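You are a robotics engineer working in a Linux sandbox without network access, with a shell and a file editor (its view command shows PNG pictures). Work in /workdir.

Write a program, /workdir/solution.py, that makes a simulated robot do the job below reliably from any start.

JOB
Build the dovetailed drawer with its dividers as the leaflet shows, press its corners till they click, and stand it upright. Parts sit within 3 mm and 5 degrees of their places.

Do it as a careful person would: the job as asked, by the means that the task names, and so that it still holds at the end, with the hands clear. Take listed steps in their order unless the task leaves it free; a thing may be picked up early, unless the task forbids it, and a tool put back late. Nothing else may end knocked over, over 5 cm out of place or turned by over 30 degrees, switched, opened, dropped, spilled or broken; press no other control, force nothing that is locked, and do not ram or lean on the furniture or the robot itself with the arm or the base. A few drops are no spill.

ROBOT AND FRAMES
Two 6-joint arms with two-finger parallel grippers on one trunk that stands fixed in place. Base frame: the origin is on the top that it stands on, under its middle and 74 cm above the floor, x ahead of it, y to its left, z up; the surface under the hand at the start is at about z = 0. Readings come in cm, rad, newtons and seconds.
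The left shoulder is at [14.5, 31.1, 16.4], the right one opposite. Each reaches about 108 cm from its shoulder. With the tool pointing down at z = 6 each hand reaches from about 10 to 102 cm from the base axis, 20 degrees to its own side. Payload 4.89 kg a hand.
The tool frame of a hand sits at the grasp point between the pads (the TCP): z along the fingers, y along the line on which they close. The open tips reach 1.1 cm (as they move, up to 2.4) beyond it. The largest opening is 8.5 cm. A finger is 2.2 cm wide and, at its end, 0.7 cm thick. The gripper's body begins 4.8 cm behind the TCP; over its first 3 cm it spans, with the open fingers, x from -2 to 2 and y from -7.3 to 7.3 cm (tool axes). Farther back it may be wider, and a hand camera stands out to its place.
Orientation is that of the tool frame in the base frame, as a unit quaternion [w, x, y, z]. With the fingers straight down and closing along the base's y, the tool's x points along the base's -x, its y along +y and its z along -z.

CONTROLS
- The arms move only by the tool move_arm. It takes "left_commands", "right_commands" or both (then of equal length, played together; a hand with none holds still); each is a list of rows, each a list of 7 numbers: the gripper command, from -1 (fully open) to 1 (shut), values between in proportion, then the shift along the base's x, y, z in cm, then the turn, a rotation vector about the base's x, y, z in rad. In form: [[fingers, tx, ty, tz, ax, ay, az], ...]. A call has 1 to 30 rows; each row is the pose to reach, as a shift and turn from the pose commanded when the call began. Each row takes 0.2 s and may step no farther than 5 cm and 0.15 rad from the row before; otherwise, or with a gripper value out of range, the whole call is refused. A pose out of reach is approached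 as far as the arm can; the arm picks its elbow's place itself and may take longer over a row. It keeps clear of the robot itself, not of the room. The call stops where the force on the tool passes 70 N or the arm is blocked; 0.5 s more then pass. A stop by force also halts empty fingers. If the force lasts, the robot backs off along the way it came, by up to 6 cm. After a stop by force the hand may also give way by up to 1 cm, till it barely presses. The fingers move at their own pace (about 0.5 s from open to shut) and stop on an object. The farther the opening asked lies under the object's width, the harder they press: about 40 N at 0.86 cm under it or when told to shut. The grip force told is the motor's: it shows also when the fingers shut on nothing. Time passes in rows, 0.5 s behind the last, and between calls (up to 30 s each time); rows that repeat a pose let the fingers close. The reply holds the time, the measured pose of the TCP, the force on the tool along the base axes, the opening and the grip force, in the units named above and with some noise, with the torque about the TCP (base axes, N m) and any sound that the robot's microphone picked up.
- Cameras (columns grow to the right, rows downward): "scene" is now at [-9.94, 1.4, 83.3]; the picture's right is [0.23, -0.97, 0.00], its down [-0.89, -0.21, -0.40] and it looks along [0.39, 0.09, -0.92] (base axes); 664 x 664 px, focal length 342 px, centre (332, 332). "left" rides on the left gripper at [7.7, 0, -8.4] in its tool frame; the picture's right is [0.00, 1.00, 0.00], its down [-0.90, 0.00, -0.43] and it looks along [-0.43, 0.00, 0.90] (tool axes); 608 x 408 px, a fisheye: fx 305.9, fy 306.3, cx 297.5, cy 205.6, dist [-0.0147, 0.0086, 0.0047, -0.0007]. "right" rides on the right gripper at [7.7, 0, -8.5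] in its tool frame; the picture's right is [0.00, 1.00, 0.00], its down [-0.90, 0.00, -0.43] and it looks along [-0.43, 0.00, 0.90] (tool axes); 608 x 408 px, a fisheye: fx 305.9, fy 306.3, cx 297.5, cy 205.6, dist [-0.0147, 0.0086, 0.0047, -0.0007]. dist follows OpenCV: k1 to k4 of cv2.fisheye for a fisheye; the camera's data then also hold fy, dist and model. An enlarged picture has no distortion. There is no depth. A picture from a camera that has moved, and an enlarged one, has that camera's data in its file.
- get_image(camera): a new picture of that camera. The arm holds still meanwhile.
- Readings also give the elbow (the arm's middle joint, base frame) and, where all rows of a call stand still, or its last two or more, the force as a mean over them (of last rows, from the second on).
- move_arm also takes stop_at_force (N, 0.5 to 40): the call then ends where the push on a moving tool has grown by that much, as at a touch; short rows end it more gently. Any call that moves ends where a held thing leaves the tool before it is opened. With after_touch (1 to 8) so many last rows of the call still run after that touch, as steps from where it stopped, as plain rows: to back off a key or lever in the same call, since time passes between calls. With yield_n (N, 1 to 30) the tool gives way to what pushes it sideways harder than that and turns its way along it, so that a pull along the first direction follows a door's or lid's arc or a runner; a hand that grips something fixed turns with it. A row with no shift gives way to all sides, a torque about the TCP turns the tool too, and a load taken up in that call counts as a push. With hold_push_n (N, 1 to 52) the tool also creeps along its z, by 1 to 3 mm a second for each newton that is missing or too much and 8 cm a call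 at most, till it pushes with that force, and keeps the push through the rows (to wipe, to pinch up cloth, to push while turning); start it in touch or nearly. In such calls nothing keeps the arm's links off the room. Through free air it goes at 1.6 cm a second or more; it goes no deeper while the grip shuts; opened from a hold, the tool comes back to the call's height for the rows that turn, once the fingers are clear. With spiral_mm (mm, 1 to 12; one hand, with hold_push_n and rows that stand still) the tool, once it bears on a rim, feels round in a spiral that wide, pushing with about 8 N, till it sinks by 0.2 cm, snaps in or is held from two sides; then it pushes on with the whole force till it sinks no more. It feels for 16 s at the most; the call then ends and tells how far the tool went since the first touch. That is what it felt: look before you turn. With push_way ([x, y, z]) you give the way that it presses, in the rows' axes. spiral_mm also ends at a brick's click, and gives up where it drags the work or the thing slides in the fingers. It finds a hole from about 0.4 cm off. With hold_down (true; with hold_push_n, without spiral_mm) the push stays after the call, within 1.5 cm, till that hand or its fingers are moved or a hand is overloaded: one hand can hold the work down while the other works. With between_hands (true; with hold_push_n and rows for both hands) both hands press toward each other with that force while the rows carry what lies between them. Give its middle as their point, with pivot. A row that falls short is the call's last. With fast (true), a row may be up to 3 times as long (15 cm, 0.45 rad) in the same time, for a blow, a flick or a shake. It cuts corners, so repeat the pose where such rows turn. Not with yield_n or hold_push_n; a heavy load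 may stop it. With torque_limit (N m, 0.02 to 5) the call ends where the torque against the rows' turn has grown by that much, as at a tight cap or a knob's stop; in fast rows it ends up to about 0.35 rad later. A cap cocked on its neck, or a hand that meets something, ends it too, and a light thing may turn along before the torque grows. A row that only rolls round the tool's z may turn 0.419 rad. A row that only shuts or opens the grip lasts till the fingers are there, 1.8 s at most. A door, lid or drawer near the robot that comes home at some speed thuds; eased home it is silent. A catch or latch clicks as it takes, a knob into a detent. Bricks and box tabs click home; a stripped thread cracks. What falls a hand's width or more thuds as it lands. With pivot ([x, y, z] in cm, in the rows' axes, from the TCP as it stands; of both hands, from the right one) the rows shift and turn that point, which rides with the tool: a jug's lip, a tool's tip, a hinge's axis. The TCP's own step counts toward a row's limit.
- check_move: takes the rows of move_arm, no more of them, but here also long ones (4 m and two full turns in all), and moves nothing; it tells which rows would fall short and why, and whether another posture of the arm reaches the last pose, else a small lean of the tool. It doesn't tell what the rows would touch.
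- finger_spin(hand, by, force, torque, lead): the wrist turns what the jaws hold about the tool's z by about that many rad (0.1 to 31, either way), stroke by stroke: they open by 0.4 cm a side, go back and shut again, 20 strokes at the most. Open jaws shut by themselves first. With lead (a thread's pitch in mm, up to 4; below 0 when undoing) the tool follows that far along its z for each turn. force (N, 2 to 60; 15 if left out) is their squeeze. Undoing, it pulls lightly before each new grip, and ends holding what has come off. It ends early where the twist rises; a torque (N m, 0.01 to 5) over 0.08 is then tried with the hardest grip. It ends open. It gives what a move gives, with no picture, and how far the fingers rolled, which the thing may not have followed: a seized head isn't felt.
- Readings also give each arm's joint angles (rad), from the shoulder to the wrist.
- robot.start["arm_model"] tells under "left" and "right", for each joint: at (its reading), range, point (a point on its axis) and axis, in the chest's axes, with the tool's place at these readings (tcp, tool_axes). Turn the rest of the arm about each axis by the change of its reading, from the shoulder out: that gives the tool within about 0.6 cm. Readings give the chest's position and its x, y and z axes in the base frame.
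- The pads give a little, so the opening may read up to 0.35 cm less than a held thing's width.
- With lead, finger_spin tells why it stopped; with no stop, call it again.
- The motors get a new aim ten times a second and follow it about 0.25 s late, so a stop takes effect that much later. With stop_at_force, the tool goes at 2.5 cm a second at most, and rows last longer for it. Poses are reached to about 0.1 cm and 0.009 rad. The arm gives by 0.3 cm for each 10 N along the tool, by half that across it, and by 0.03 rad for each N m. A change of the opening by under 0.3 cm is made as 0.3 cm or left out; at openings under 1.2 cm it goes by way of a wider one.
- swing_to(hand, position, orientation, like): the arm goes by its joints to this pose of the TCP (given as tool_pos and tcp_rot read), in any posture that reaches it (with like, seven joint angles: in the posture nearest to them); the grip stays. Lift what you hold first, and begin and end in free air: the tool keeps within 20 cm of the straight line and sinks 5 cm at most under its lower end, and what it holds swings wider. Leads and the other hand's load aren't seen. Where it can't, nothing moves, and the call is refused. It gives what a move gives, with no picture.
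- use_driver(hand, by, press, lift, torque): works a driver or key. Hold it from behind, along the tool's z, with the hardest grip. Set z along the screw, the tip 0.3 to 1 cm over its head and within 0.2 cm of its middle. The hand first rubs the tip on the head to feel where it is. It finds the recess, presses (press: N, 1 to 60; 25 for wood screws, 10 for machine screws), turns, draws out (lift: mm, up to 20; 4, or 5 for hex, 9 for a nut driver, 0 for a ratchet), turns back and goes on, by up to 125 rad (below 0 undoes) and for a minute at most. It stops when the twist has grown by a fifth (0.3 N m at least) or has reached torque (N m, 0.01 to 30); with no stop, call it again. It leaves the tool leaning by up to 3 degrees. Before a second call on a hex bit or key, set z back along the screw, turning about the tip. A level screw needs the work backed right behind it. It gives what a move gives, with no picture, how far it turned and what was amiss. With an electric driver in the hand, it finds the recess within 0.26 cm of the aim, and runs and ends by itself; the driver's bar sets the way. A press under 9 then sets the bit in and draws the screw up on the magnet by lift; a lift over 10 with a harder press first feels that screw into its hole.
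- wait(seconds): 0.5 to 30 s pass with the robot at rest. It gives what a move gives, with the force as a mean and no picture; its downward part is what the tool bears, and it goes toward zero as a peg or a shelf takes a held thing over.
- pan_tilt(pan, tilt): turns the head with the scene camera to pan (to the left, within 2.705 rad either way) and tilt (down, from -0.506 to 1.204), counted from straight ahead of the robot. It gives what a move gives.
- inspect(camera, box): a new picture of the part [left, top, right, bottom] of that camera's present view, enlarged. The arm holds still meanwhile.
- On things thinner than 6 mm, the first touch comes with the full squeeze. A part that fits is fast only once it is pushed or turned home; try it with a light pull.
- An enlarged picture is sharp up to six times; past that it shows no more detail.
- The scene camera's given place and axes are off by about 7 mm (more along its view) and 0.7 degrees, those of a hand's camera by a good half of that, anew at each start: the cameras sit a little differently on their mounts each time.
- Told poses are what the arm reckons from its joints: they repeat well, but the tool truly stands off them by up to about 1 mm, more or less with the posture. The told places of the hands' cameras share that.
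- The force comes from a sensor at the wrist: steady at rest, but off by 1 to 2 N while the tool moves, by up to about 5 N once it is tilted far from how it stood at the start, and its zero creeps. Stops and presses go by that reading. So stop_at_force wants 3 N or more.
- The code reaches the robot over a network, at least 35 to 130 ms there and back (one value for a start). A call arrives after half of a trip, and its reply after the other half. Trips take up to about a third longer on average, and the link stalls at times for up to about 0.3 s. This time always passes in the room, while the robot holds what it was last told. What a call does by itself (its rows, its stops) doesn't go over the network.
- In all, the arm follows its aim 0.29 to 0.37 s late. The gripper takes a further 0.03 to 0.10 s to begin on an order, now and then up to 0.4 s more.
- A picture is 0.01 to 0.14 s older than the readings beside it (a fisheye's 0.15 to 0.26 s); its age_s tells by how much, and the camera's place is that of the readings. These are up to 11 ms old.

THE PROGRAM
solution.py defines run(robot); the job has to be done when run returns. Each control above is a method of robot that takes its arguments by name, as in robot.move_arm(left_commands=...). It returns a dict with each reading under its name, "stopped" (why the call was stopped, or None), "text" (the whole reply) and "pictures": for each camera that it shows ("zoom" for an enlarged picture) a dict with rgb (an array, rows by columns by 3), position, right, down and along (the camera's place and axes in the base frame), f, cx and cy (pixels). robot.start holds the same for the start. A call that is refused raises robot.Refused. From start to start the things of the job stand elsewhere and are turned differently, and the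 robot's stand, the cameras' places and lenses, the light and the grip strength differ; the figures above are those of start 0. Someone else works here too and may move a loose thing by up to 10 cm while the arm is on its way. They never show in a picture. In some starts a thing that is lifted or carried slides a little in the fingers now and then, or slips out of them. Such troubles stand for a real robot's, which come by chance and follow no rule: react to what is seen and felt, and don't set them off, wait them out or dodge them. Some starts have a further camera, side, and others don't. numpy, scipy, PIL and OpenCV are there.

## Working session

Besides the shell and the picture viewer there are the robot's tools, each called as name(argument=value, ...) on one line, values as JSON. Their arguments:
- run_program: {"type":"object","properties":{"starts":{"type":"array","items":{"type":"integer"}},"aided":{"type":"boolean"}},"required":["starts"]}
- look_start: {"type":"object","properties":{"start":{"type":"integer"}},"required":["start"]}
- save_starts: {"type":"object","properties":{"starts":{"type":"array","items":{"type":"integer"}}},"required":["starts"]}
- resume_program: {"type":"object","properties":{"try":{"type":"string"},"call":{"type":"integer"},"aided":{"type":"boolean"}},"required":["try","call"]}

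Start 0 reads:
clock: 0.0
left_tool_pos: [49.51, 58.91, 31.46]
left_tcp_rot: [0.0, 0.0, 1.0, 0.0]
left_force: [0.0, 0.0, 0.0]
left_ft_torque: [0.0, 0.0, 0.0]
left_gripper_width: 8.51
left_grasp_force: 0.0
left_joint angles: [-0.661, -0.103, 0.0, 1.751, 1.648, 1.571, -0.661]
left_elbow: [3.01, 38.79, 58.71]
right_tool_pos: [47.48, 0.57, 24.31]
right_tcp_rot: [0.0, 0.0, 1.0, 0.0]
right_force: [0.0, 0.0, 0.0]
right_ft_torque: [0.0, 0.0, 0.0]
right_gripper_width: 8.51
right_grasp_force: 0.1
right_joint angles: [0.571, 0.234, 0.0, 1.576, 1.81, 1.571, 0.572]
right_elbow: [13.91, -36.11, 57.8]
chest position: [0.01, 0.01, 16.4]
chest axes: [[1.0, 0.0, 0.0], [0.0, 1.0, 0.0], [0.0, 0.0, 1.0]]
head pan, tilt: [0.227, 1.159]
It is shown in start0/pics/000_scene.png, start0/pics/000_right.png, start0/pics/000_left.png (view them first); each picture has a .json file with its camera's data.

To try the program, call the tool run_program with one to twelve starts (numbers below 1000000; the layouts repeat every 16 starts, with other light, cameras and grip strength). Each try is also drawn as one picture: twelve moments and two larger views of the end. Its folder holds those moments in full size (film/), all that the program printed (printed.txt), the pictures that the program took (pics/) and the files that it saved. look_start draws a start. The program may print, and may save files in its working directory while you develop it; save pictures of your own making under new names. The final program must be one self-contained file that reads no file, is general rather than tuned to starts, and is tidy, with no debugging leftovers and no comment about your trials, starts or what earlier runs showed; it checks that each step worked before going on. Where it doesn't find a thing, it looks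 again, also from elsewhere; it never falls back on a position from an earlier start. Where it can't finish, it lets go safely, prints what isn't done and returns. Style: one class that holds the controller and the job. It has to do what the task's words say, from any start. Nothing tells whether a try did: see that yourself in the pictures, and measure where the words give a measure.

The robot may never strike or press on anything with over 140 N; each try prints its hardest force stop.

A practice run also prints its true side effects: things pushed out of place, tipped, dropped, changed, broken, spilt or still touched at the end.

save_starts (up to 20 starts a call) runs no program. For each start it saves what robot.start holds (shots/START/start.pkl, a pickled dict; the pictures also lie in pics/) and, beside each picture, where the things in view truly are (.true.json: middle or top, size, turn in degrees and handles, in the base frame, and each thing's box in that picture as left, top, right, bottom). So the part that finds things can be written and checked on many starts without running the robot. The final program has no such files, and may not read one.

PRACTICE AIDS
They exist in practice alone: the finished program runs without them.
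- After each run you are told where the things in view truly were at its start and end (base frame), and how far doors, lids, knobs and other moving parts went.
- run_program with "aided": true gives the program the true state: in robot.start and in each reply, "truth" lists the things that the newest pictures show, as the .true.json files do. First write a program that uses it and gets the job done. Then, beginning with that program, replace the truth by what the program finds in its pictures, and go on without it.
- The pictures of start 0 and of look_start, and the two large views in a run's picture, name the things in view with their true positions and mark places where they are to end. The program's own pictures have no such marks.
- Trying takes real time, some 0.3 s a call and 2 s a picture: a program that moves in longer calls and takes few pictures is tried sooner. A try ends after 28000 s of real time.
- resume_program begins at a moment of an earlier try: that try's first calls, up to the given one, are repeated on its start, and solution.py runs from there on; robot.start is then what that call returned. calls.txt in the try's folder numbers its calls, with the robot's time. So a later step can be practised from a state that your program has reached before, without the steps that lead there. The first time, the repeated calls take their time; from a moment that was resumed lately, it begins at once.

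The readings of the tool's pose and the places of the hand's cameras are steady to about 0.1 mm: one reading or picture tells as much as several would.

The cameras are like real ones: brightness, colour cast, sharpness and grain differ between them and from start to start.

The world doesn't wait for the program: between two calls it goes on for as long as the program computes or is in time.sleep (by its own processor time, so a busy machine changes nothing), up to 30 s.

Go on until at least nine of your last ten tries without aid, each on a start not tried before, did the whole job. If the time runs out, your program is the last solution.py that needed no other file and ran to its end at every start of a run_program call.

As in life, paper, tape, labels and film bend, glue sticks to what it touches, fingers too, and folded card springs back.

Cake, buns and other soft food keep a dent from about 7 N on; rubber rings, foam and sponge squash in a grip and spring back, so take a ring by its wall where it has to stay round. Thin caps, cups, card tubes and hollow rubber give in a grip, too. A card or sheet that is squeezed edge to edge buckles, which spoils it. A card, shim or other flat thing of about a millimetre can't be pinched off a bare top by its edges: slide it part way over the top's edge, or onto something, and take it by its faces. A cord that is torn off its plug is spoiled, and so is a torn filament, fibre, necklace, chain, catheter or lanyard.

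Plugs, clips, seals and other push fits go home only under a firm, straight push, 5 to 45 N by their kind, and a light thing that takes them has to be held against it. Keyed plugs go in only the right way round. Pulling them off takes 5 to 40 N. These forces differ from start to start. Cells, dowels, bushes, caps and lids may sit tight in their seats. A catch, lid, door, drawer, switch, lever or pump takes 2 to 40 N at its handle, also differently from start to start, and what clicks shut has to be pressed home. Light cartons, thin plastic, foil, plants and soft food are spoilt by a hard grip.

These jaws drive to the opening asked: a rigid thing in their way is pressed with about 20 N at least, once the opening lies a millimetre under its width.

```bash
cd /workdir; ls -laR . | head -50; cat start0/pics/*.json; nproc; free -g; python3 -c "import numpy, scipy, cv2, PIL; print(numpy.__version__, scipy.__version__, cv2.__version__, PIL.__version__)"
```

```text
.:
total 16
drwxr-xr-x  4 agent agent 4096 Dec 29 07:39 .
drwxr-xr-x 22 root  root  4096 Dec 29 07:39 ..
drwxr-xr-x  2 agent agent 4096 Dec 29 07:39 pics
drwxr-xr-x  3 agent agent 4096 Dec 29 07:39 start0

./pics:
total 8
drwxr-xr-x 2 agent agent 4096 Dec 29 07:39 .
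drwxr-xr-x 4 agent agent 4096 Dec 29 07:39 ..

./start0:
total 12
drwxr-xr-x 3 agent agent 4096 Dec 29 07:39 .
drwxr-xr-x 4 agent agent 4096 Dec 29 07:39 ..
drwxr-xr-x 2 agent agent 4096 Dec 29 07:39 pics

./start0/pics:
total 1392
drwxr-xr-x 2 agent agent   4096 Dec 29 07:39 .
drwxr-xr-x 3 agent agent   4096 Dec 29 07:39 ..
-rw-r--r-- 1 agent agent    265 Jan  1  1970 000_left.json
-rw-r--r-- 1 agent agent 383733 Jan  1  1970 000_left.png
-rw-r--r-- 1 agent agent    260 Jan  1  1970 000_right.json
-rw-r--r-- 1 agent agent 303406 Jan  1  1970 000_right.png
-rw-r--r-- 1 agent agent    185 Jan  1  1970 000_scene.json
-rw-r--r-- 1 agent agent 708628 Jan  1  1970 000_scene.png
{"position": [41.73, 58.9, 39.95], "right": [-0.0007, 1.0, 0.0], "down": [0.9031, 0.0006, 0.4296], "along": [0.4296, 0.0003, -0.9031], "f": 305.9, "cx": 297.5, "cy": 205.6, "fy": 306.3, "dist": [-0.0147, 0.0086, 0.0047, -0.0007], "model": "fisheye", "age_s": 0.229}{"position": [39.79, 0.6, 32.75], "right": [-0.0, 1.0, 0.0001], "down": [0.903, -0.0, 0.4298], "along": [0.4298, 0.0001, -0.903], "f": 305.9, "cx": 297.5, "cy": 205.6, "fy": 306.3, "dist": [-0.0147, 0.0086, 0.0047, -0.0007], "model": "fisheye", "age_s": 0.199}{"position": [-9.94, 1.4, 83.3], "right": [0.225, -0.9744, 0.0], "down": [-0.893, -0.2062, -0.4], "along": [0.3897, 0.09, -0.9165], "f": 342.4, "cx": 332.0, "cy": 332.0, "age_s": 0.033}2
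               total        used        free      shared  buff/cache   available
Mem:               3           0           3           0           0           3
Swap:              0           0           0
2.3.5 1.16.1 4.12.0 12.3.0
```

View /workdir/start0/pics/000_scene.png

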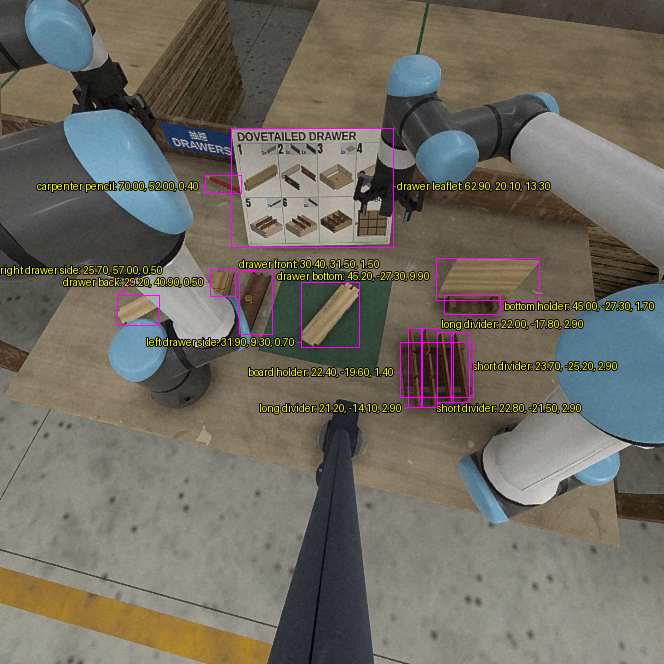

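View /workdir/start0/pics/000_right.png

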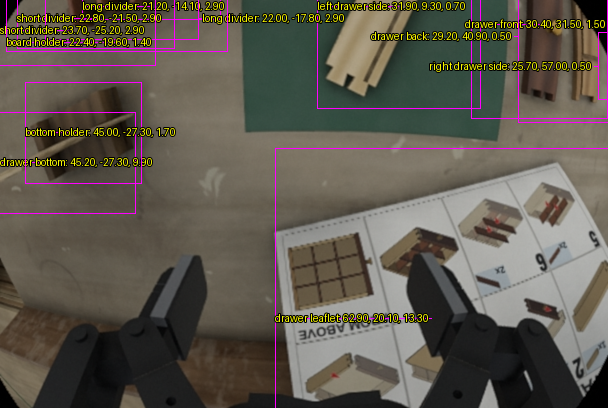

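View /workdir/start0/pics/000_left.png

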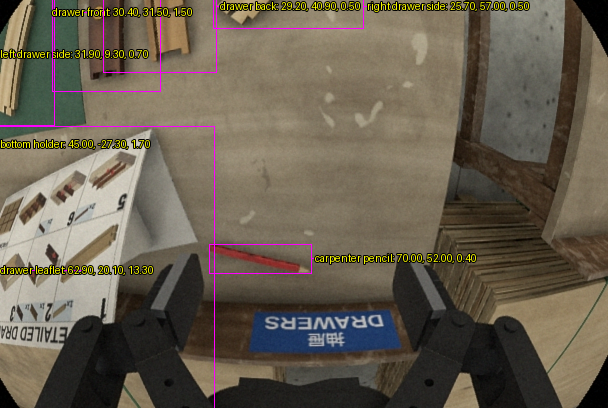

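save_starts(starts=[0,1,2,3,4,5,6,7,8,9,10,11,12,13,14,15])

```text
shots/0: start.pkl, pics/000_scene.true.json, pics/000_right.true.json, pics/000_left.true.json
shots/1: start.pkl, pics/000_scene.true.json, pics/000_right.true.json, pics/000_left.true.json
shots/2: start.pkl, pics/000_scene.true.json, pics/000_right.true.json, pics/000_left.true.json
shots/3: start.pkl, pics/000_scene.true.json, pics/000_right.true.json, pics/000_left.true.json
shots/4: start.pkl, pics/000_scene.true.json, pics/000_right.true.json, pics/000_left.true.json
shots/5: start.pkl, pics/000_scene.true.json, pics/000_right.true.json, pics/000_left.true.json
shots/6: start.pkl, pics/000_scene.true.json, pics/000_right.true.json, pics/000_left.true.json
shots/7: start.pkl, pics/000_scene.true.json, pics/000_right.true.json, pics/000_left.true.json
shots/8: start.pkl, pics/000_scene.true.json, pics/000_right.true.json, pics/000_left.true.json
shots/9: start.pkl, pics/000_scene.true.json, pics/000_right.true.json, pics/000_left.true.json
shots/10: start.pkl, pics/000_scene.true.json, pics/000_right.true.json, pics/000_left.true.json
shots/11: start.pkl, pics/000_scene.true.json, pics/000_right.true.json, pics/000_left.true.json
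shots/12: start.pkl, pics/000_scene.true.json, pics/000_right.true.json, pics/000_left.true.json
shots/13: start.pkl, pics/000_scene.true.json, pics/000_right.true.json, pics/000_left.true.json
shots/14: start.pkl, pics/000_scene.true.json, pics/000_right.true.json, pics/000_left.true.json
shots/15: start.pkl, pics/000_scene.true.json, pics/000_right.true.json, pics/000_left.true.json
```

look_start(start=1)

```text
clock: 0.0
left_tool_pos: [62.25, 31.47, 25.43]
left_tcp_rot: [0.0, 0.0, 1.0, 0.0]
left_force: [0.0, 0.0, 0.0]
left_ft_torque: [0.0, 0.0, 0.0]
left_gripper_width: 8.51
left_grasp_force: 0.0
left_joint angles: [-0.051, 0.175, 0.0, 1.618, 1.794, 1.571, -0.051]
left_elbow: [13.39, 41.69, 58.29]
right_tool_pos: [54.15, -14.64, 29.95]
right_tcp_rot: [0.001, 0.0, 1.0, 0.001]
right_force: [0.0, 0.0, 0.0]
right_ft_torque: [0.0, 0.0, 0.0]
right_gripper_width: 8.51
right_grasp_force: 0.0
right_joint angles: [0.272, 0.112, 0.0, 1.574, 1.688, 1.569, 0.272]
right_elbow: [10.41, -40.11, 58.6]
chest position: [0.01, 0.0, 16.41]
chest axes: [[1.0, 0.0, 0.0], [0.0, 1.0, 0.0], [0.0, 0.0, 1.0]]
head pan, tilt: [0.124, 1.145]
pictures: runs/002_start1/pics/000_scene.png, runs/002_start1/pics/000_right.png, runs/002_start1/pics/000_left.png
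```

```bash
cd /workdir; cat shots/0/pics/000_scene.true.json; echo; ls shots/*/pics | head -60; python3 -c "
import pickle
d=pickle.load(open('shots/0/start.pkl','rb'))
for k,v in d.items():
    if k!='pictures': print(k, v)
    else:
        for c,p in v.items(): print(c,{a:(b if a!='rgb' else b.shape) for a,b in p.items()})
"
```

```text
{"time_s": 0.0, "things": [{"name": "left drawer side", "centre": [31.9, 9.3, 0.7], "size": [21.0, 5.6, 1.0], "yaw": 156.0, "tilt": 0, "foot_top_z": [0.2, 1.2], "box": [301, 282, 359, 347]}, {"name": "drawer bottom", "centre": [45.2, -27.3, 9.9], "size": [19.3, 17.7, 0.4], "yaw": 101.0, "tilt": 91, "foot_top_z": [1.0, 18.7], "box": [436, 258, 539, 300]}, {"name": "long divider", "centre": [21.2, -14.1, 2.9], "size": [19.3, 0.6, 3.8], "yaw": 13.0, "tilt": 0, "foot_top_z": [1.0, 4.8], "box": [408, 328, 421, 407]}, {"name": "short divider", "centre": [22.8, -21.5, 2.9], "size": [16.8, 0.6, 3.8], "yaw": 13.0, "tilt": 0, "foot_top_z": [1.0, 4.8], "box": [437, 332, 453, 402]}, {"name": "long divider", "centre": [22.0, -17.8, 2.9], "size": [19.3, 0.6, 3.8], "yaw": 13.0, "tilt": 0, "foot_top_z": [1.0, 4.8], "box": [422, 328, 437, 407]}, {"name": "short divider", "centre": [23.7, -25.2, 2.9], "size": [16.8, 0.6, 3.8], "yaw": 13.0, "tilt": 0, "foot_top_z": [1.0, 4.8], "box": [451, 332, 469, 402]}, {"name": "drawer front", "centre": [30.4, 31.5, 1.5], "size": [3.0, 5.6, 18.9], "yaw": -86.0, "tilt": 90, "foot_top_z": [0.0, 3.0], "box": [239, 271, 272, 334]}, {"name": "drawer back", "centre": [29.2, 40.9, 0.5], "size": [1.0, 5.6, 18.9], "yaw": -84.0, "tilt": 90, "foot_top_z": [0.0, 1.0], "box": [210, 269, 235, 296]}, {"name": "right drawer side", "centre": [25.7, 57.0, 0.5], "size": [21.0, 5.6, 1.0], "yaw": 140.0, "tilt": 0, "foot_top_z": [0.0,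 1.0], "box": [117, 295, 159, 325]}, {"name": "drawer leaflet", "centre": [62.9, 20.1, 13.3], "size": [42.0, 19.3, 26.5], "yaw": -76.0, "tilt": 0, "foot_top_z": [0.0, 26.5], "box": [231, 128, 393, 247]}, {"name": "bottom holder", "centre": [45.0, -27.3, 1.7], "size": [8.0, 14.0, 3.4], "yaw": 11.0, "tilt": 0, "foot_top_z": [0.0, 3.4], "box": [444, 295, 500, 314]}, {"name": "carpenter pencil", "centre": [70.0, 52.0, 0.4], "size": [15.0, 1.3, 0.8], "yaw": 75.0, "tilt": 0, "foot_top_z": [0.0, 0.8], "box": [205, 175, 241, 193]}, {"name": "board holder", "centre": [22.4, -19.6, 1.4], "size": [16.0, 14.0, 2.8], "yaw": -77.0, "tilt": 0, "foot_top_z": [0.0, 2.8], "box": [400, 342, 473, 397]}]}
shots/0/pics:
000_left.json
000_left.png
000_left.true.json
000_right.json
000_right.png
000_right.true.json
000_scene.json
000_scene.png
000_scene.true.json

shots/1/pics:
000_left.json
000_left.png
000_left.true.json
000_right.json
000_right.png
000_right.true.json
000_scene.json
000_scene.png
000_scene.true.json

shots/10/pics:
000_left.json
000_left.png
000_left.true.json
000_right.json
000_right.png
000_right.true.json
000_scene.json
000_scene.png
000_scene.true.json

shots/11/pics:
000_left.json
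000_left.png
000_left.true.json
000_right.json
000_right.png
000_right.true.json
000_scene.json
000_scene.png
000_scene.true.json

shots/12/pics:
000_left.json
000_left.png
000_left.true.json
000_right.json
000_right.png
000_right.true.json
000_scene.json
000_scene.png
000_scene.true.json

shots/13/pics:
000_left.json
000_left.png
000_left.true.json
000_right.json
stopped None
text clock: 0.0
left_tool_pos: [49.51, 58.91, 31.46]
left_tcp_rot: [0.0, 0.0, 1.0, 0.0]
left_force: [0.0, 0.0, 0.0]
left_ft_torque: [0.0, 0.0, 0.0]
left_gripper_width: 8.51
left_grasp_force: 0.0
left_joint angles: [-0.661, -0.103, 0.0, 1.751, 1.648, 1.571, -0.661]
left_elbow: [3.01, 38.79, 58.71]
right_tool_pos: [47.48, 0.57, 24.31]
right_tcp_rot: [0.0, 0.0, 1.0, 0.0]
right_force: [0.0, 0.0, 0.0]
right_ft_torque: [0.0, 0.0, 0.0]
right_gripper_width: 8.51
right_grasp_force: 0.1
right_joint angles: [0.571, 0.234, 0.0, 1.576, 1.81, 1.571, 0.572]
right_elbow: [13.91, -36.11, 57.8]
chest position: [0.01, 0.01, 16.4]
chest axes: [[1.0, 0.0, 0.0], [0.0, 1.0, 0.0], [0.0, 0.0, 1.0]]
head pan, tilt: [0.227, 1.159]
clock 0.0
left_tool_pos [49.51, 58.91, 31.46]
left_tcp_rot [0.0, 0.0, 1.0, 0.0]
left_force [0.0, 0.0, 0.0]
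left_ft_torque [0.0, 0.0, 0.0]
left_gripper_width 8.51
left_grasp_force 0.0
left_joint angles [-0.661, -0.103, 0.0, 1.751, 1.648, 1.571, -0.661]
left_elbow [3.01, 38.79, 58.71]
right_tool_pos [47.48, 0.57, 24.31]
right_tcp_rot [0.0, 0.0, 1.0, 0.0]
right_force [0.0, 0.0, 0.0]
right_ft_torque [0.0, 0.0, 0.0]
right_gripper_width 8.51
right_grasp_force 0.1
right_joint angles [0.571, 0.234, 0.0, 1.576, 1.81, 1.571, 0.572]
right_elbow [13.91, -36.11, 57.8]
chest position [0.01, 0.01, 16.4]
chest axes [[1.0, 0.0, 0.0], [0.0, 1.0, 0.0], [0.0, 0.0, 1.0]]
head pan, tilt [0.227, 1.159]
scene {'position': array([-9.94,  1.4 , 83.3 ]), 'right': array([ 0.225 , -0.9744,  0.    ]), 'down': array([-0.893 , -0.2062, -0.4   ]), 'along': array([ 0.3897,  0.09  , -0.9165]), 'f': 342.4, 'cx': 332.0, 'cy': 332.0, 'age_s': 0.033, 'rgb': (664, 664, 3)}
right {'position': array([39.79,  0.6 , 32.75]), 'right': array([-0.e+00,  1.e+00,  1.e-04]), 'down': array([ 0.903 , -0.    ,  0.4298]), 'along': array([ 4.298e-01,  1.000e-04, -9.030e-01]), 'f': 305.9, 'cx': 297.5, 'cy': 205.6, 'fy': 306.3, 'dist': array([-0.0147,  0.0086,  0.0047, -0.0007]), 'model': 'fisheye', 'age_s': 0.199, 'rgb': (408, 608, 3)}
left {'position': array([41.73, 58.9 , 39.95]), 'right': array([-7.e-04,  1.e+00,  0.e+00]), 'down': array([9.031e-01, 6.000e-04, 4.296e-01]), 'along': array([ 4.296e-01,  3.000e-04, -9.031e-01]), 'f': 305.9, 'cx': 297.5, 'cy': 205.6, 'fy': 306.3, 'dist': array([-0.0147,  0.0086,  0.0047, -0.0007]), 'model': 'fisheye', 'age_s': 0.229, 'rgb': (408, 608, 3)}
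arm_model {'left': {'at': [-0.662, -0.10332, 0.0, 1.75109, 1.64829, 1.57062, -0.662], 'range': [[-2.96706, 2.96706], [-1.65806, 1.95477], [0.0, 0.0], [0.03491, 2.86234], [-1.15192, 4.76475], [-2.96706, 2.96706], [-3.05433, 3.05433]], 'point': [[6.0, 42.0, 0.0], [14.48, 31.11, 0.0], [14.48, 31.11, 0.0], [2.97, 38.75, 42.28], [33.8, 62.78, 39.26], [41.61, 52.76, 39.26], [49.5, 58.91, 29.26]], 'axis': [[0.0, 0.0, -1.0], [-0.6147, 0.7888, 0.0], [0.0, 0.0, 0.0], [-0.6147, 0.7888, 0.0], [0.6147, -0.7888, 0.0], [0.7888, 0.6147, 0.0005], [-0.0005, -0.0001, 1.0]], 'slides': [False, False, False, False, False, False, False], 'tcp': [49.51, 58.91, 15.06], 'tool_axes': [[-1.0, 0.0, -0.0005], [0.0, 1.0, 0.0001], [0.0005, 0.0001, -1.0]]}, 'right': {'at': [0.57125, 0.23318, 0.0, 1.57586, 1.80956, 1.57115, 0.5716], 'range': [[-2.96706, 2.96706], [-1.65806, 1.95477], [0.0, 0.0], [0.03491, 2.86234], [-1.15192, 4.76475], [-2.96706, 2.96706], [-3.05433, 3.05433]], 'point': [[6.0, -42.0, 0.0], [-1.46, -30.39, 0.0], [-1.46, -30.39, 0.0], [13.88, -36.1, 41.35], [45.93, -15.51, 32.11], [39.06, -4.82, 32.11], [47.48, 0.58, 22.11]], 'axis': [[0.0, 0.0, 1.0], [-0.5407, 0.8412, 0.0], [0.0, 0.0, 0.0], [-0.5407, 0.8412, 0.0], [0.5407, -0.8412, 0.0], [-0.8412, -0.5407, -0.0007], [0.0008, 0.0001, -1.0]], 'slides': [False, False, False, False, False, False, False], 'tcp': [47.49, 0.58, 7.91], 'tool_axes': [[-1.0, 0.0004, -0.0008], [0.0004, 1.0, 0.0001], [0.0008, 0.0001, -1.0]]}}
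```

View /workdir/runs/002_start1/pics/000_scene.png

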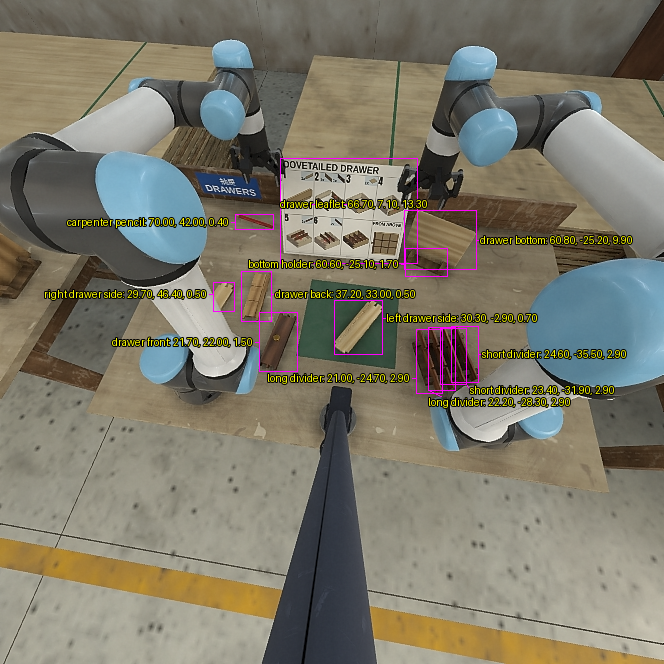

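```bash
cd /workdir; python3 -c "
import json,glob,pickle
names={}
for s in range(16):
    th={}
    for f in glob.glob(f'shots/{s}/pics/*.true.json'):
        for t in json.load(open(f))['things']:
            th[(t['name'],tuple(t['centre']))]=t
    for k,t in th.items(): names.setdefault(t['name'],[]).append((s,t))
for n,l in names.items():
    print(n)
    for s,t in l: print('  ',s,t['centre'],t['size'],t['yaw'],t['tilt'],t['foot_top_z'], {k:v for k,v in t.items() if k not in ('name','centre','size','yaw','tilt','foot_top_z','box')} or '')
for s in range(16):
    d=pickle.load(open(f'shots/{s}/start.pkl','rb'))
    print(s,d['left_tool_pos'],d['right_tool_pos'],list(d['pictures']),d['head pan, tilt'],d['chest position'],d['pictures']['scene']['position'],d['pictures']['scene']['f'],d['pictures']['left']['f'], d['arm_model']['left']['point'][0])
"
```

```text
left drawer side
   0 [31.9, 9.3, 0.7] [21.0, 5.6, 1.0] 156.0 0 [0.2, 1.2] 
   1 [30.3, -2.9, 0.7] [21.0, 5.6, 1.0] 150.0 0 [0.2, 1.2] 
   2 [19.2, 12.4, 0.7] [21.0, 5.6, 1.0] 145.0 0 [0.2, 1.2] 
   3 [32.9, -4.4, 0.7] [21.0, 5.6, 1.0] -129.0 0 [0.2, 1.2] 
   4 [31.4, 17.2, 0.7] [21.0, 5.6, 1.0] -4.0 0 [0.2, 1.2] 
   5 [31.5, -8.2, 0.7] [21.0, 5.6, 1.0] -158.0 0 [0.2, 1.2] 
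   6 [31.8, 4.8, 0.7] [21.0, 5.6, 1.0] 180.0 0 [0.2, 1.2] 
   7 [31.7, 3.2, 0.7] [21.0, 5.6, 1.0] -4.0 0 [0.2, 1.2] 
   8 [33.0, -17.6, 0.7] [21.0, 5.6, 1.0] -48.0 0 [0.2, 1.2] 
   9 [30.2, 11.6, 0.7] [21.0, 5.6, 1.0] 166.0 0 [0.2, 1.2] 
   10 [32.5, 14.3, 0.7] [21.0, 5.6, 1.0] 119.0 0 [0.2, 1.2] 
   11 [39.6, 14.1, 0.7] [21.0, 5.6, 1.0] -70.0 0 [0.2, 1.2] 
   12 [46.2, -16.3, 0.7] [21.0, 5.6, 1.0] -142.0 0 [0.2, 1.2] 
   13 [27.2, -8.1, 0.7] [21.0, 5.6, 1.0] -54.0 0 [0.2, 1.2] 
   14 [34.8, 12.9, 0.7] [21.0, 5.6, 1.0] 162.0 0 [0.2, 1.2] 
   15 [34.9, -4.2, 0.7] [21.0, 5.6, 1.0] -20.0 0 [0.2, 1.2] 
drawer bottom
   0 [45.2, -27.3, 9.9] [19.3, 17.7, 0.4] 101.0 91 [1.0, 18.7] 
   1 [60.8, -25.2, 9.9] [19.3, 17.7, 0.4] 69.0 91 [1.0, 18.7] 
   2 [53.7, -24.0, 9.9] [19.3, 17.7, 0.4] 65.0 91 [1.0, 18.7] 
   3 [44.2, -34.5, 9.9] [19.3, 17.7, 0.4] 93.0 91 [1.0, 18.7] 
   4 [45.6, -28.1, 9.9] [19.3, 17.7, 0.4] 79.0 91 [1.0, 18.7] 
   5 [44.4, -38.5, 9.9] [19.3, 17.7, 0.4] 91.0 91 [1.0, 18.7] 
   6 [44.7, -31.6, 9.9] [19.3, 17.7, 0.4] 108.0 91 [1.0, 18.7] 
   7 [36.7, -37.7, 9.9] [19.3, 17.7, 0.4] 61.0 91 [1.0, 18.7] 
   8 [43.7, -47.2, 9.9] [19.3, 17.7, 0.4] 92.0 91 [1.0, 18.7] 
   9 [49.0, -22.2, 9.9] [19.3, 17.7, 0.4] 97.0 91 [1.0, 18.7] 
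   10 [53.3, -12.1, 9.9] [19.3, 17.7, 0.4] 118.0 91 [1.0, 18.7] 
   11 [43.7, -19.8, 9.9] [19.3, 17.7, 0.4] 90.0 91 [1.0, 18.7] 
   12 [50.9, -41.3, 9.9] [19.3, 17.7, 0.4] 75.0 91 [1.0, 18.7] 
   13 [58.8, -26.8, 9.9] [19.3, 17.7, 0.4] 110.0 91 [1.0, 18.7] 
   14 [48.8, -13.2, 9.9] [19.3, 17.7, 0.4] 74.0 91 [1.0, 18.7] 
   15 [48.2, -26.6, 9.9] [19.3, 17.7, 0.4] 71.0 91 [1.0, 18.7] 
long divider
   0 [21.2, -14.1, 2.9] [19.3, 0.6, 3.8] 13.0 0 [1.0, 4.8] 
   0 [22.0, -17.8, 2.9] [19.3, 0.6, 3.8] 13.0 0 [1.0, 4.8] 
   1 [21.0, -24.7, 2.9] [19.3, 0.6, 3.8] 19.0 0 [1.0, 4.8] 
   1 [22.2, -28.3, 2.9] [19.3, 0.6, 3.8] 19.0 0 [1.0, 4.8] 
   2 [23.3, -14.7, 2.9] [19.3, 0.6, 3.8] -27.0 0 [1.0, 4.8] 
   2 [21.6, -18.1, 2.9] [19.3, 0.6, 3.8] -27.0 0 [1.0, 4.8] 
   3 [24.9, -25.2, 2.9] [19.3, 0.6, 3.8] 29.0 0 [1.0, 4.8] 
   3 [26.8, -28.5, 2.9] [19.3, 0.6, 3.8] 29.0 0 [1.0, 4.8] 
   4 [21.5, -11.5, 2.9] [19.3, 0.6, 3.8] -22.0 0 [1.0, 4.8] 
   4 [20.1, -15.0, 2.9] [19.3, 0.6, 3.8] -22.0 0 [1.0, 4.8] 
   5 [28.4, -28.9, 2.9] [19.3, 0.6, 3.8] -30.0 0 [1.0, 4.8] 
   5 [26.5, -32.2, 2.9] [19.3, 0.6, 3.8] -30.0 0 [1.0, 4.8] 
   6 [19.2, -20.6, 2.9] [19.3, 0.6, 3.8] 13.0 0 [1.0, 4.8] 
   6 [20.1, -24.3, 2.9] [19.3, 0.6, 3.8] 13.0 0 [1.0, 4.8] 
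   7 [18.6, -18.4, 2.9] [19.3, 0.6, 3.8] 4.0 0 [1.0, 4.8] 
   7 [18.9, -22.2, 2.9] [19.3, 0.6, 3.8] 4.0 0 [1.0, 4.8] 
   8 [24.2, -32.0, 2.9] [19.3, 0.6, 3.8] -4.0 0 [1.0, 4.8] 
   8 [24.0, -35.8, 2.9] [19.3, 0.6, 3.8] -4.0 0 [1.0, 4.8] 
   9 [20.3, -14.4, 2.9] [19.3, 0.6, 3.8] 1.0 0 [1.0, 4.8] 
   9 [20.4, -18.2, 2.9] [19.3, 0.6, 3.8] 1.0 0 [1.0, 4.8] 
   10 [31.9, -6.1, 2.9] [19.3, 0.6, 3.8] -21.0 0 [1.0, 4.8] 
   10 [30.6, -9.6, 2.9] [19.3, 0.6, 3.8] -21.0 0 [1.0, 4.8] 
   11 [19.0, -13.3, 2.9] [19.3, 0.6, 3.8] 33.0 0 [1.0, 4.8] 
   11 [21.0, -16.5, 2.9] [19.3, 0.6, 3.8] 33.0 0 [1.0, 4.8] 
   12 [22.2, -30.2, 2.9] [19.3, 0.6, 3.8] 17.0 0 [1.0, 4.8] 
   12 [23.3, -33.8, 2.9] [19.3, 0.6, 3.8] 17.0 0 [1.0, 4.8] 
   13 [25.0, -24.7, 2.9] [19.3, 0.6, 3.8] 22.0 0 [1.0, 4.8] 
   13 [26.5, -28.3, 2.9] [19.3, 0.6, 3.8] 22.0 0 [1.0, 4.8] 
   14 [20.7, 2.1, 2.9] [19.3, 0.6, 3.8] -1.0 0 [1.0, 4.8] 
   14 [20.6, -1.7, 2.9] [19.3, 0.6, 3.8] -1.0 0 [1.0, 4.8] 
   15 [28.9, -25.0, 2.9] [19.3, 0.6, 3.8] 10.0 0 [1.0, 4.8] 
   15 [29.5, -28.8, 2.9] [19.3, 0.6, 3.8] 10.0 0 [1.0, 4.8] 
short divider
   0 [22.8, -21.5, 2.9] [16.8, 0.6, 3.8] 13.0 0 [1.0, 4.8] 
   0 [23.7, -25.2, 2.9] [16.8, 0.6, 3.8] 13.0 0 [1.0, 4.8] 
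   1 [23.4, -31.9, 2.9] [16.8, 0.6, 3.8] 19.0 0 [1.0, 4.8] 
   1 [24.6, -35.5, 2.9] [16.8, 0.6, 3.8] 19.0 0 [1.0, 4.8] 
   2 [19.9, -21.5, 2.9] [16.8, 0.6, 3.8] -27.0 0 [1.0, 4.8] 
   2 [18.2, -24.9, 2.9] [16.8, 0.6, 3.8] -27.0 0 [1.0, 4.8] 
   3 [28.6, -31.9, 2.9] [16.8, 0.6, 3.8] 29.0 0 [1.0, 4.8] 
   3 [30.5, -35.2, 2.9] [16.8, 0.6, 3.8] 29.0 0 [1.0, 4.8] 
   4 [18.7, -18.6, 2.9] [16.8, 0.6, 3.8] -22.0 0 [1.0, 4.8] 
   4 [17.2, -22.1, 2.9] [16.8, 0.6, 3.8] -22.0 0 [1.0, 4.8] 
   5 [24.6, -35.5, 2.9] [16.8, 0.6, 3.8] -30.0 0 [1.0, 4.8] 
   5 [22.6, -38.8, 2.9] [16.8, 0.6, 3.8] -30.0 0 [1.0, 4.8] 
   6 [20.9, -28.0, 2.9] [16.8, 0.6, 3.8] 13.0 0 [1.0, 4.8] 
   6 [21.8, -31.7, 2.9] [16.8, 0.6, 3.8] 13.0 0 [1.0, 4.8] 
   7 [19.2, -26.0, 2.9] [16.8, 0.6, 3.8] 4.0 0 [1.0, 4.8] 
   7 [19.5, -29.8, 2.9] [16.8, 0.6, 3.8] 4.0 0 [1.0, 4.8] 
   8 [23.7, -39.6, 2.9] [16.8, 0.6, 3.8] -4.0 0 [1.0, 4.8] 
   8 [24.8, -43.5, 2.9] [16.8, 0.6, 3.8] -4.0 0 [1.0, 4.8] 
   9 [20.5, -22.0, 2.9] [16.8, 0.6, 3.8] 1.0 0 [1.0, 4.8] 
   9 [20.5, -25.8, 2.9] [16.8, 0.6, 3.8] 1.0 0 [1.0, 4.8] 
   10 [29.2, -13.2, 2.9] [16.8, 0.6, 3.8] -21.0 0 [1.0, 4.8] 
   10 [27.8, -16.7, 2.9] [16.8, 0.6, 3.8] -21.0 0 [1.0, 4.8] 
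   11 [23.1, -19.7, 2.9] [16.8, 0.6, 3.8] 33.0 0 [1.0, 4.8] 
   11 [25.2, -22.8, 2.9] [16.8, 0.6, 3.8] 33.0 0 [1.0, 4.8] 
   12 [24.4, -37.4, 2.9] [16.8, 0.6, 3.8] 17.0 0 [1.0, 4.8] 
   12 [25.5, -41.1, 2.9] [16.8, 0.6, 3.8] 17.0 0 [1.0, 4.8] 
   13 [27.9, -31.8, 2.9] [16.8, 0.6, 3.8] 22.0 0 [1.0, 4.8] 
   13 [29.4, -35.3, 2.9] [16.8, 0.6, 3.8] 22.0 0 [1.0, 4.8] 
   14 [20.5, -5.5, 2.9] [16.8, 0.6, 3.8] -1.0 0 [1.0, 4.8] 
   14 [20.5, -9.3, 2.9] [16.8, 0.6, 3.8] -1.0 0 [1.0, 4.8] 
   15 [30.2, -32.5, 2.9] [16.8, 0.6, 3.8] 10.0 0 [1.0, 4.8] 
   15 [30.8, -36.3, 2.9] [16.8, 0.6, 3.8] 10.0 0 [1.0, 4.8] 
drawer front
   0 [30.4, 31.5, 1.5] [3.0, 5.6, 18.9] -86.0 90 [0.0, 3.0] 
   1 [21.7, 22.0, 1.5] [3.0, 5.6, 18.9] -93.0 90 [0.0, 3.0] 
   2 [29.1, 30.6, 1.5] [3.0, 5.6, 18.9] -84.0 90 [0.0, 3.0] 
   3 [23.8, 22.1, 1.5] [3.0, 5.6, 18.9] -91.0 90 [0.0, 3.0] 
   4 [29.6, 30.7, 1.5] [3.0, 5.6, 18.9] -81.0 90 [0.0, 3.0] 
   5 [32.8, 16.7, 1.5] [3.0, 5.6, 18.9] -84.0 90 [0.0, 3.0] 
   6 [35.3, 21.4, 1.5] [3.0, 5.6, 18.9] -78.0 90 [0.0, 3.0] 
   7 [26.0, 19.3, 1.5] [3.0, 5.6, 18.9] -85.0 90 [0.0, 3.0] 
   8 [16.4, 10.4, 1.5] [3.0, 5.6, 18.9] -88.0 90 [0.0, 3.0] 
   9 [37.6, 32.6, 1.5] [3.0, 5.6, 18.9] -82.0 90 [0.0, 3.0] 
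   10 [27.4, 42.9, 1.5] [3.0, 5.6, 18.9] -83.0 90 [0.0, 3.0] 
   11 [34.0, 30.8, 1.5] [3.0, 5.6, 18.9] -87.0 90 [0.0, 3.0] 
   12 [30.7, 11.5, 1.5] [3.0, 5.6, 18.9] -93.0 90 [0.0, 3.0] 
   13 [22.5, 19.6, 1.5] [3.0, 5.6, 18.9] -84.0 90 [0.0, 3.0] 
   14 [24.1, 41.5, 1.5] [3.0, 5.6, 18.9] -88.0 90 [0.0, 3.0] 
   15 [34.4, 21.0, 1.5] [3.0, 5.6, 18.9] -99.0 90 [0.0, 3.0] 
drawer back
   0 [29.2, 40.9, 0.5] [1.0, 5.6, 18.9] -84.0 90 [0.0, 1.0] 
   1 [37.2, 33.0, 0.5] [1.0, 5.6, 18.9] -90.0 90 [0.0, 1.0] 
   2 [32.0, 43.9, 0.5] [1.0, 5.6, 18.9] -86.0 90 [0.0, 1.0] 
   3 [25.3, 34.8, 0.5] [1.0, 5.6, 18.9] -77.0 90 [0.0, 1.0] 
   4 [27.9, 40.2, 0.5] [1.0, 5.6, 18.9] -96.0 90 [0.0, 1.0] 
   5 [36.1, 24.7, 0.5] [1.0, 5.6, 18.9] -94.0 90 [0.0, 1.0] 
   6 [26.9, 34.5, 0.5] [1.0, 5.6, 18.9] -109.0 90 [0.0, 1.0] 
   7 [35.2, 33.8, 0.5] [1.0, 5.6, 18.9] -77.0 90 [0.0, 1.0] 
   8 [23.0, 19.9, 0.5] [1.0, 5.6, 18.9] -93.0 90 [0.0, 1.0] 
   9 [31.9, 41.6, 0.5] [1.0, 5.6, 18.9] -94.0 90 [0.0, 1.0] 
   10 [31.0, 54.3, 0.5] [1.0, 5.6, 18.9] -86.0 90 [0.0, 1.0] 
   11 [25.6, 41.1, 0.5] [1.0, 5.6, 18.9] -105.0 90 [0.0, 1.0] 
   12 [26.6, 25.0, 0.5] [1.0, 5.6, 18.9] -98.0 90 [0.0, 1.0] 
   13 [23.7, 29.5, 0.5] [1.0, 5.6, 18.9] -96.0 90 [0.0, 1.0] 
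   14 [30.8, 50.7, 0.5] [1.0, 5.6, 18.9] -92.0 90 [0.0, 1.0] 
   15 [30.0, 30.5, 0.5] [1.0, 5.6, 18.9] -90.0 90 [0.0, 1.0] 
right drawer side
   0 [25.7, 57.0, 0.5] [21.0, 5.6, 1.0] 140.0 0 [0.0, 1.0] 
   1 [29.7, 46.4, 0.5] [21.0, 5.6, 1.0] 166.0 0 [0.0, 1.0] 
   2 [28.7, 60.7, 0.5] [21.0, 5.6, 1.0] 156.0 0 [0.0, 1.0] 
   3 [37.2, 46.9, 0.5] [21.0, 5.6, 1.0] 172.0 0 [0.0, 1.0] 
   4 [26.0, 55.1, 0.5] [21.0, 5.6, 1.0] 32.0 0 [0.0, 1.0] 
   5 [23.1, 38.1, 0.5] [21.0, 5.6, 1.0] 13.0 0 [0.0, 1.0] 
   6 [45.6, 49.7, 0.5] [21.0, 5.6, 1.0] -29.0 0 [0.0, 1.0] 
   7 [36.3, 51.5, 0.5] [21.0, 5.6, 1.0] -165.0 0 [0.0, 1.0] 
   8 [25.9, 30.3, 0.5] [21.0, 5.6, 1.0] 174.0 0 [0.0, 1.0] 
   9 [38.0, 52.8, 0.5] [21.0, 5.6, 1.0] -163.0 0 [0.0, 1.0] 
   10 [25.0, 70.8, 0.5] [21.0, 5.6, 1.0] -75.0 0 [0.0, 1.0] 
   11 [27.5, 59.1, 0.5] [21.0, 5.6, 1.0] -87.0 0 [0.0, 1.0] 
   12 [26.3, 36.8, 0.5] [21.0, 5.6, 1.0] -16.0 0 [0.0, 1.0] 
   13 [37.8, 43.2, 0.5] [21.0, 5.6, 1.0] -153.0 0 [0.0, 1.0] 
   14 [24.8, 65.9, 0.5] [21.0, 5.6, 1.0] 128.0 0 [0.0, 1.0] 
   15 [34.1, 45.7, 0.5] [21.0, 5.6, 1.0] -65.0 0 [0.0, 1.0] 
drawer leaflet
   0 [62.9, 20.1, 13.3] [42.0, 19.3, 26.5] -76.0 0 [0.0, 26.5] 
   1 [66.7, 7.1, 13.3] [42.0, 19.3, 26.5] -88.0 0 [0.0, 26.5] 
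   2 [66.2, 19.6, 13.3] [42.0, 19.3, 26.5] -87.0 0 [0.0, 26.5] 
   3 [63.3, -0.8, 13.3] [42.0, 19.3, 26.5] -96.0 0 [0.0, 26.5] 
   4 [69.2, 15.1, 13.3] [42.0, 19.3, 26.5] -90.0 0 [0.0, 26.5] 
   5 [64.4, -15.1, 13.3] [42.0, 19.3, 26.5] -88.0 0 [0.0, 26.5] 
   6 [67.2, -9.0, 13.3] [42.0, 19.3, 26.5] -89.0 0 [0.0, 26.5] 
   7 [66.1, -8.3, 13.3] [42.0, 19.3, 26.5] -96.0 0 [0.0, 26.5] 
   8 [62.8, -11.0, 13.3] [42.0, 19.3, 26.5] -97.0 0 [0.0, 26.5] 
   9 [64.3, 14.2, 13.3] [42.0, 19.3, 26.5] -92.0 0 [0.0, 26.5] 
   10 [61.4, 28.8, 13.3] [42.0, 19.3, 26.5] -71.0 0 [0.0, 26.5] 
   11 [66.6, 8.5, 13.3] [42.0, 19.3, 26.5] -87.0 0 [0.0, 26.5] 
   12 [70.1, -7.5, 13.3] [42.0, 19.3, 26.5] -90.0 0 [0.0, 26.5] 
   13 [64.3, 10.7, 13.3] [42.0, 19.3, 26.5] -84.0 0 [0.0, 26.5] 
   15 [69.5, -7.9, 13.3] [42.0, 19.3, 26.5] -89.0 0 [0.0, 26.5] 
bottom holder
   0 [45.0, -27.3, 1.7] [8.0, 14.0, 3.4] 11.0 0 [0.0, 3.4] 
   1 [60.6, -25.1, 1.7] [8.0, 14.0, 3.4] -21.0 0 [0.0, 3.4] 
   2 [53.5, -23.9, 1.7] [8.0, 14.0, 3.4] -25.0 0 [0.0, 3.4] 
   3 [44.0, -34.5, 1.7] [8.0, 14.0, 3.4] 3.0 0 [0.0, 3.4] 
   4 [45.4, -28.1, 1.7] [8.0, 14.0, 3.4] -11.0 0 [0.0, 3.4] 
   5 [44.2, -38.5, 1.7] [8.0, 14.0, 3.4] 1.0 0 [0.0, 3.4] 
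   6 [44.5, -31.6, 1.7] [8.0, 14.0, 3.4] 18.0 0 [0.0, 3.4] 
   7 [36.5, -37.6, 1.7] [8.0, 14.0, 3.4] -29.0 0 [0.0, 3.4] 
   8 [43.5, -47.2, 1.7] [8.0, 14.0, 3.4] 2.0 0 [0.0, 3.4] 
   9 [48.8, -22.3, 1.7] [8.0, 14.0, 3.4] 7.0 0 [0.0, 3.4] 
   10 [53.1, -12.2, 1.7] [8.0, 14.0, 3.4] 28.0 0 [0.0, 3.4] 
   11 [43.5, -19.8, 1.7] [8.0, 14.0, 3.4] 0.0 0 [0.0, 3.4] 
   13 [58.6, -26.9, 1.7] [8.0, 14.0, 3.4] 20.0 0 [0.0, 3.4] 
   14 [48.6, -13.2, 1.7] [8.0, 14.0, 3.4] -16.0 0 [0.0, 3.4] 
   15 [48.0, -26.5, 1.7] [8.0, 14.0, 3.4] -19.0 0 [0.0, 3.4] 
carpenter pencil
   0 [70.0, 52.0, 0.4] [15.0, 1.3, 0.8] 75.0 0 [0.0, 0.8] 
   1 [70.0, 42.0, 0.4] [15.0, 1.3, 0.8] 75.0 0 [0.0, 0.8] 
   2 [70.0, 52.0, 0.4] [15.0, 1.3, 0.8] 75.0 0 [0.0, 0.8] 
   3 [70.0, 42.0, 0.4] [15.0, 1.3, 0.8] 75.0 0 [0.0, 0.8] 
   4 [70.0, 52.0, 0.4] [15.0, 1.3, 0.8] 75.0 0 [0.0, 0.8] 
   5 [65.0, 37.0, 0.4] [15.0, 1.3, 0.8] 75.0 0 [0.0, 0.8] 
   6 [70.0, 42.0, 0.4] [15.0, 1.3, 0.8] 75.0 0 [0.0, 0.8] 
   7 [70.0, 42.0, 0.4] [15.0, 1.3, 0.8] 75.0 0 [0.0, 0.8] 
   8 [65.0, 32.0, 0.4] [15.0, 1.3, 0.8] 75.0 0 [0.0, 0.8] 
   9 [70.0, 52.0, 0.4] [15.0, 1.3, 0.8] 75.0 0 [0.0, 0.8] 
   11 [70.0, 52.0, 0.4] [15.0, 1.3, 0.8] 75.0 0 [0.0, 0.8] 
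   12 [70.0, 32.0, 0.4] [15.0, 1.3, 0.8] 75.0 0 [0.0, 0.8] 
   13 [70.0, 42.0, 0.4] [15.0, 1.3, 0.8] 75.0 0 [0.0, 0.8] 
   14 [70.0, 62.0, 0.4] [15.0, 1.3, 0.8] 75.0 0 [0.0, 0.8] 
   15 [70.0, 42.0, 0.4] [15.0, 1.3, 0.8] 75.0 0 [0.0, 0.8] 
board holder
   0 [22.4, -19.6, 1.4] [16.0, 14.0, 2.8] -77.0 0 [0.0, 2.8] 
   3 [27.7, -30.2, 1.4] [16.0, 14.0, 2.8] -61.0 0 [0.0, 2.8] 
   8 [23.9, -37.7, 1.4] [16.0, 14.0, 2.8] -94.0 0 [0.0, 2.8] 
   9 [20.4, -20.1, 1.4] [16.0, 14.0, 2.8] -89.0 0 [0.0, 2.8] 
   10 [29.9, -11.4, 1.4] [16.0, 14.0, 2.8] -111.0 0 [0.0, 2.8] 
   11 [22.1, -18.1, 1.4] [16.0, 14.0, 2.8] -57.0 0 [0.0, 2.8] 
   13 [27.2, -30.0, 1.4] [16.0, 14.0, 2.8] -68.0 0 [0.0, 2.8] 
   14 [20.6, -3.6, 1.4] [16.0, 14.0, 2.8] -91.0 0 [0.0, 2.8] 
   15 [29.8, -30.7, 1.4] [16.0, 14.0, 2.8] -80.0 0 [0.0, 2.8] 
0 [49.51, 58.91, 31.46] [47.48, 0.57, 24.31] ['scene', 'right', 'left'] [0.227, 1.159] [0.01, 0.01, 16.4] [-9.94  1.4  83.3 ] 342.4 305.9 [6.0, 42.0, 0.0]
1 [62.25, 31.47, 25.43] [54.15, -14.64, 29.95] ['scene', 'right', 'left'] [0.124, 1.145] [0.01, 0.0, 16.41] [-9.72  0.78 83.39] 279.1 305.9 [6.0, 42.0, 0.0]
2 [46.02, 49.94, 27.12] [46.89, 7.23, 26.16] ['scene', 'right', 'left'] [0.265, 1.077] [-0.01, -0.0, 16.41] [-9.38  1.8  83.84] 248.2 305.9 [6.0, 42.0, 0.0]
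3 [49.82, 25.77, 27.54] [50.39, -24.71, 30.8] ['scene', 'right', 'left'] [0.014, 1.037] [0.02, -0.0, 16.38] [-8.86  0.1  84.11] 331.7 305.9 [6.0, 42.0, 0.0]
4 [39.17, 48.47, 30.76] [47.42, 1.98, 30.79] ['scene', 'right', 'left'] [0.182, 1.131] [-0.0, -0.01, 16.39] [-9.66  1.16 83.46] 291.0 305.9 [6.0, 42.0, 0.0]
5 [59.72, 20.93, 34.49] [61.6, -36.0, 29.05] ['scene', 'right', 'left'] [-0.014, 1.168] [0.01, -0.01, 16.39] [-9.84 -0.09 83.26] 288.6 305.9 [6.0, 42.0, 0.0]
6 [61.12, 36.99, 32.39] [61.01, -16.51, 26.69] ['scene', 'right', 'left'] [0.056, 1.072] [0.01, -0.01, 16.4] [-9.12  0.38 83.87] 276.3 305.9 [6.0, 42.0, 0.0]
7 [49.21, 33.24, 31.31] [54.51, -13.19, 29.92] ['scene', 'right', 'left'] [0.003, 1.103] [-0.0, -0.0, 16.41] [-9.260e+00  2.000e-02  8.349e+01] 264.5 305.9 [6.0, 42.0, 0.0]
8 [55.97, 3.29, 33.53] [51.28, -28.1, 27.21] ['scene', 'right', 'left'] [-0.152, 1.047] [0.01, 0.01, 16.41] [-9.01 -1.07 84.06] 291.1 305.9 [6.0, 42.0, 0.0]
9 [48.53, 56.7, 30.25] [47.53, -0.31, 28.18] ['scene', 'right', 'left'] [0.222, 1.183] [-0.0, -0.0, 16.4] [-10.13   1.32  83.15] 251.8 305.9 [6.0, 42.0, 0.0]
10 [34.83, 90.55, 29.84] [47.35, 3.61, 28.04] ['scene', 'right', 'left'] [0.391, 1.04] [-0.01, -0.01, 16.4] [-9.41  2.71 84.1 ] 334.6 305.9 [6.0, 42.0, 0.0]
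11 [44.65, 49.76, 26.73] [47.43, 2.33, 31.96] ['scene', 'right', 'left'] [0.286, 1.059] [-0.01, 0.01, 16.4] [-9.29  1.97 83.96] 302.5 305.9 [6.0, 42.0, 0.0]
12 [59.71, 13.7, 24.58] [19.23, -74.91, 24.55] ['scene', 'right', 'left'] [-0.077, 1.082] [0.02, 0.01, 16.41] [-9.2  -0.52 83.81] 292.0 305.9 [6.0, 42.0, 0.0]
13 [53.35, 17.4, 28.18] [57.98, -31.32, 30.64] ['scene', 'right', 'left'] [0.073, 0.998] [-0.01, -0.0, 16.4] [-8.61  0.54 84.4 ] 266.0 305.9 [6.0, 42.0, 0.0]
14 [35.57, 52.2, 26.54] [38.82, 1.6, 33.9] ['scene', 'right', 'left'] [0.386, 1.115] [-0.01, 0.02, 16.4] [-9.92  2.47 83.58] 306.6 305.9 [6.0, 42.0, 0.0]
15 [58.07, 21.36, 34.36] [53.54, -16.96, 33.45] ['scene', 'right', 'left'] [0.108, 1.073] [-0.01, -0.01, 16.4] [-9.15  0.75 83.87] 276.9 305.9 [6.0, 42.0, 0.0]
```

```bash
cd /workdir; cat > solution.py <<'EOF'
import numpy as np
def run(robot):
    print(dir(robot))
    r = robot.inspect(camera="scene", box=[225,120,400,255])
    print(r["text"])
    r = robot.inspect(camera="scene", box=[232,140,322,200])
    r = robot.inspect(camera="scene", box=[305,140,395,200])
    r = robot.inspect(camera="scene", box=[232,190,322,250])
    r = robot.inspect(camera="scene", box=[305,190,395,250])
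    r = robot.inspect(camera="scene", box=[280,265,390,365])
    r = robot.inspect(camera="scene", box=[390,315,490,415])
    r = robot.inspect(camera="right", box=[270,150,608,408])
    print(r["text"], r["pictures"].keys(), {k:(v if k!='rgb' else v.shape) for k,v in r["pictures"]["zoom"].items()})
EOF
```

```text
(no output)
```

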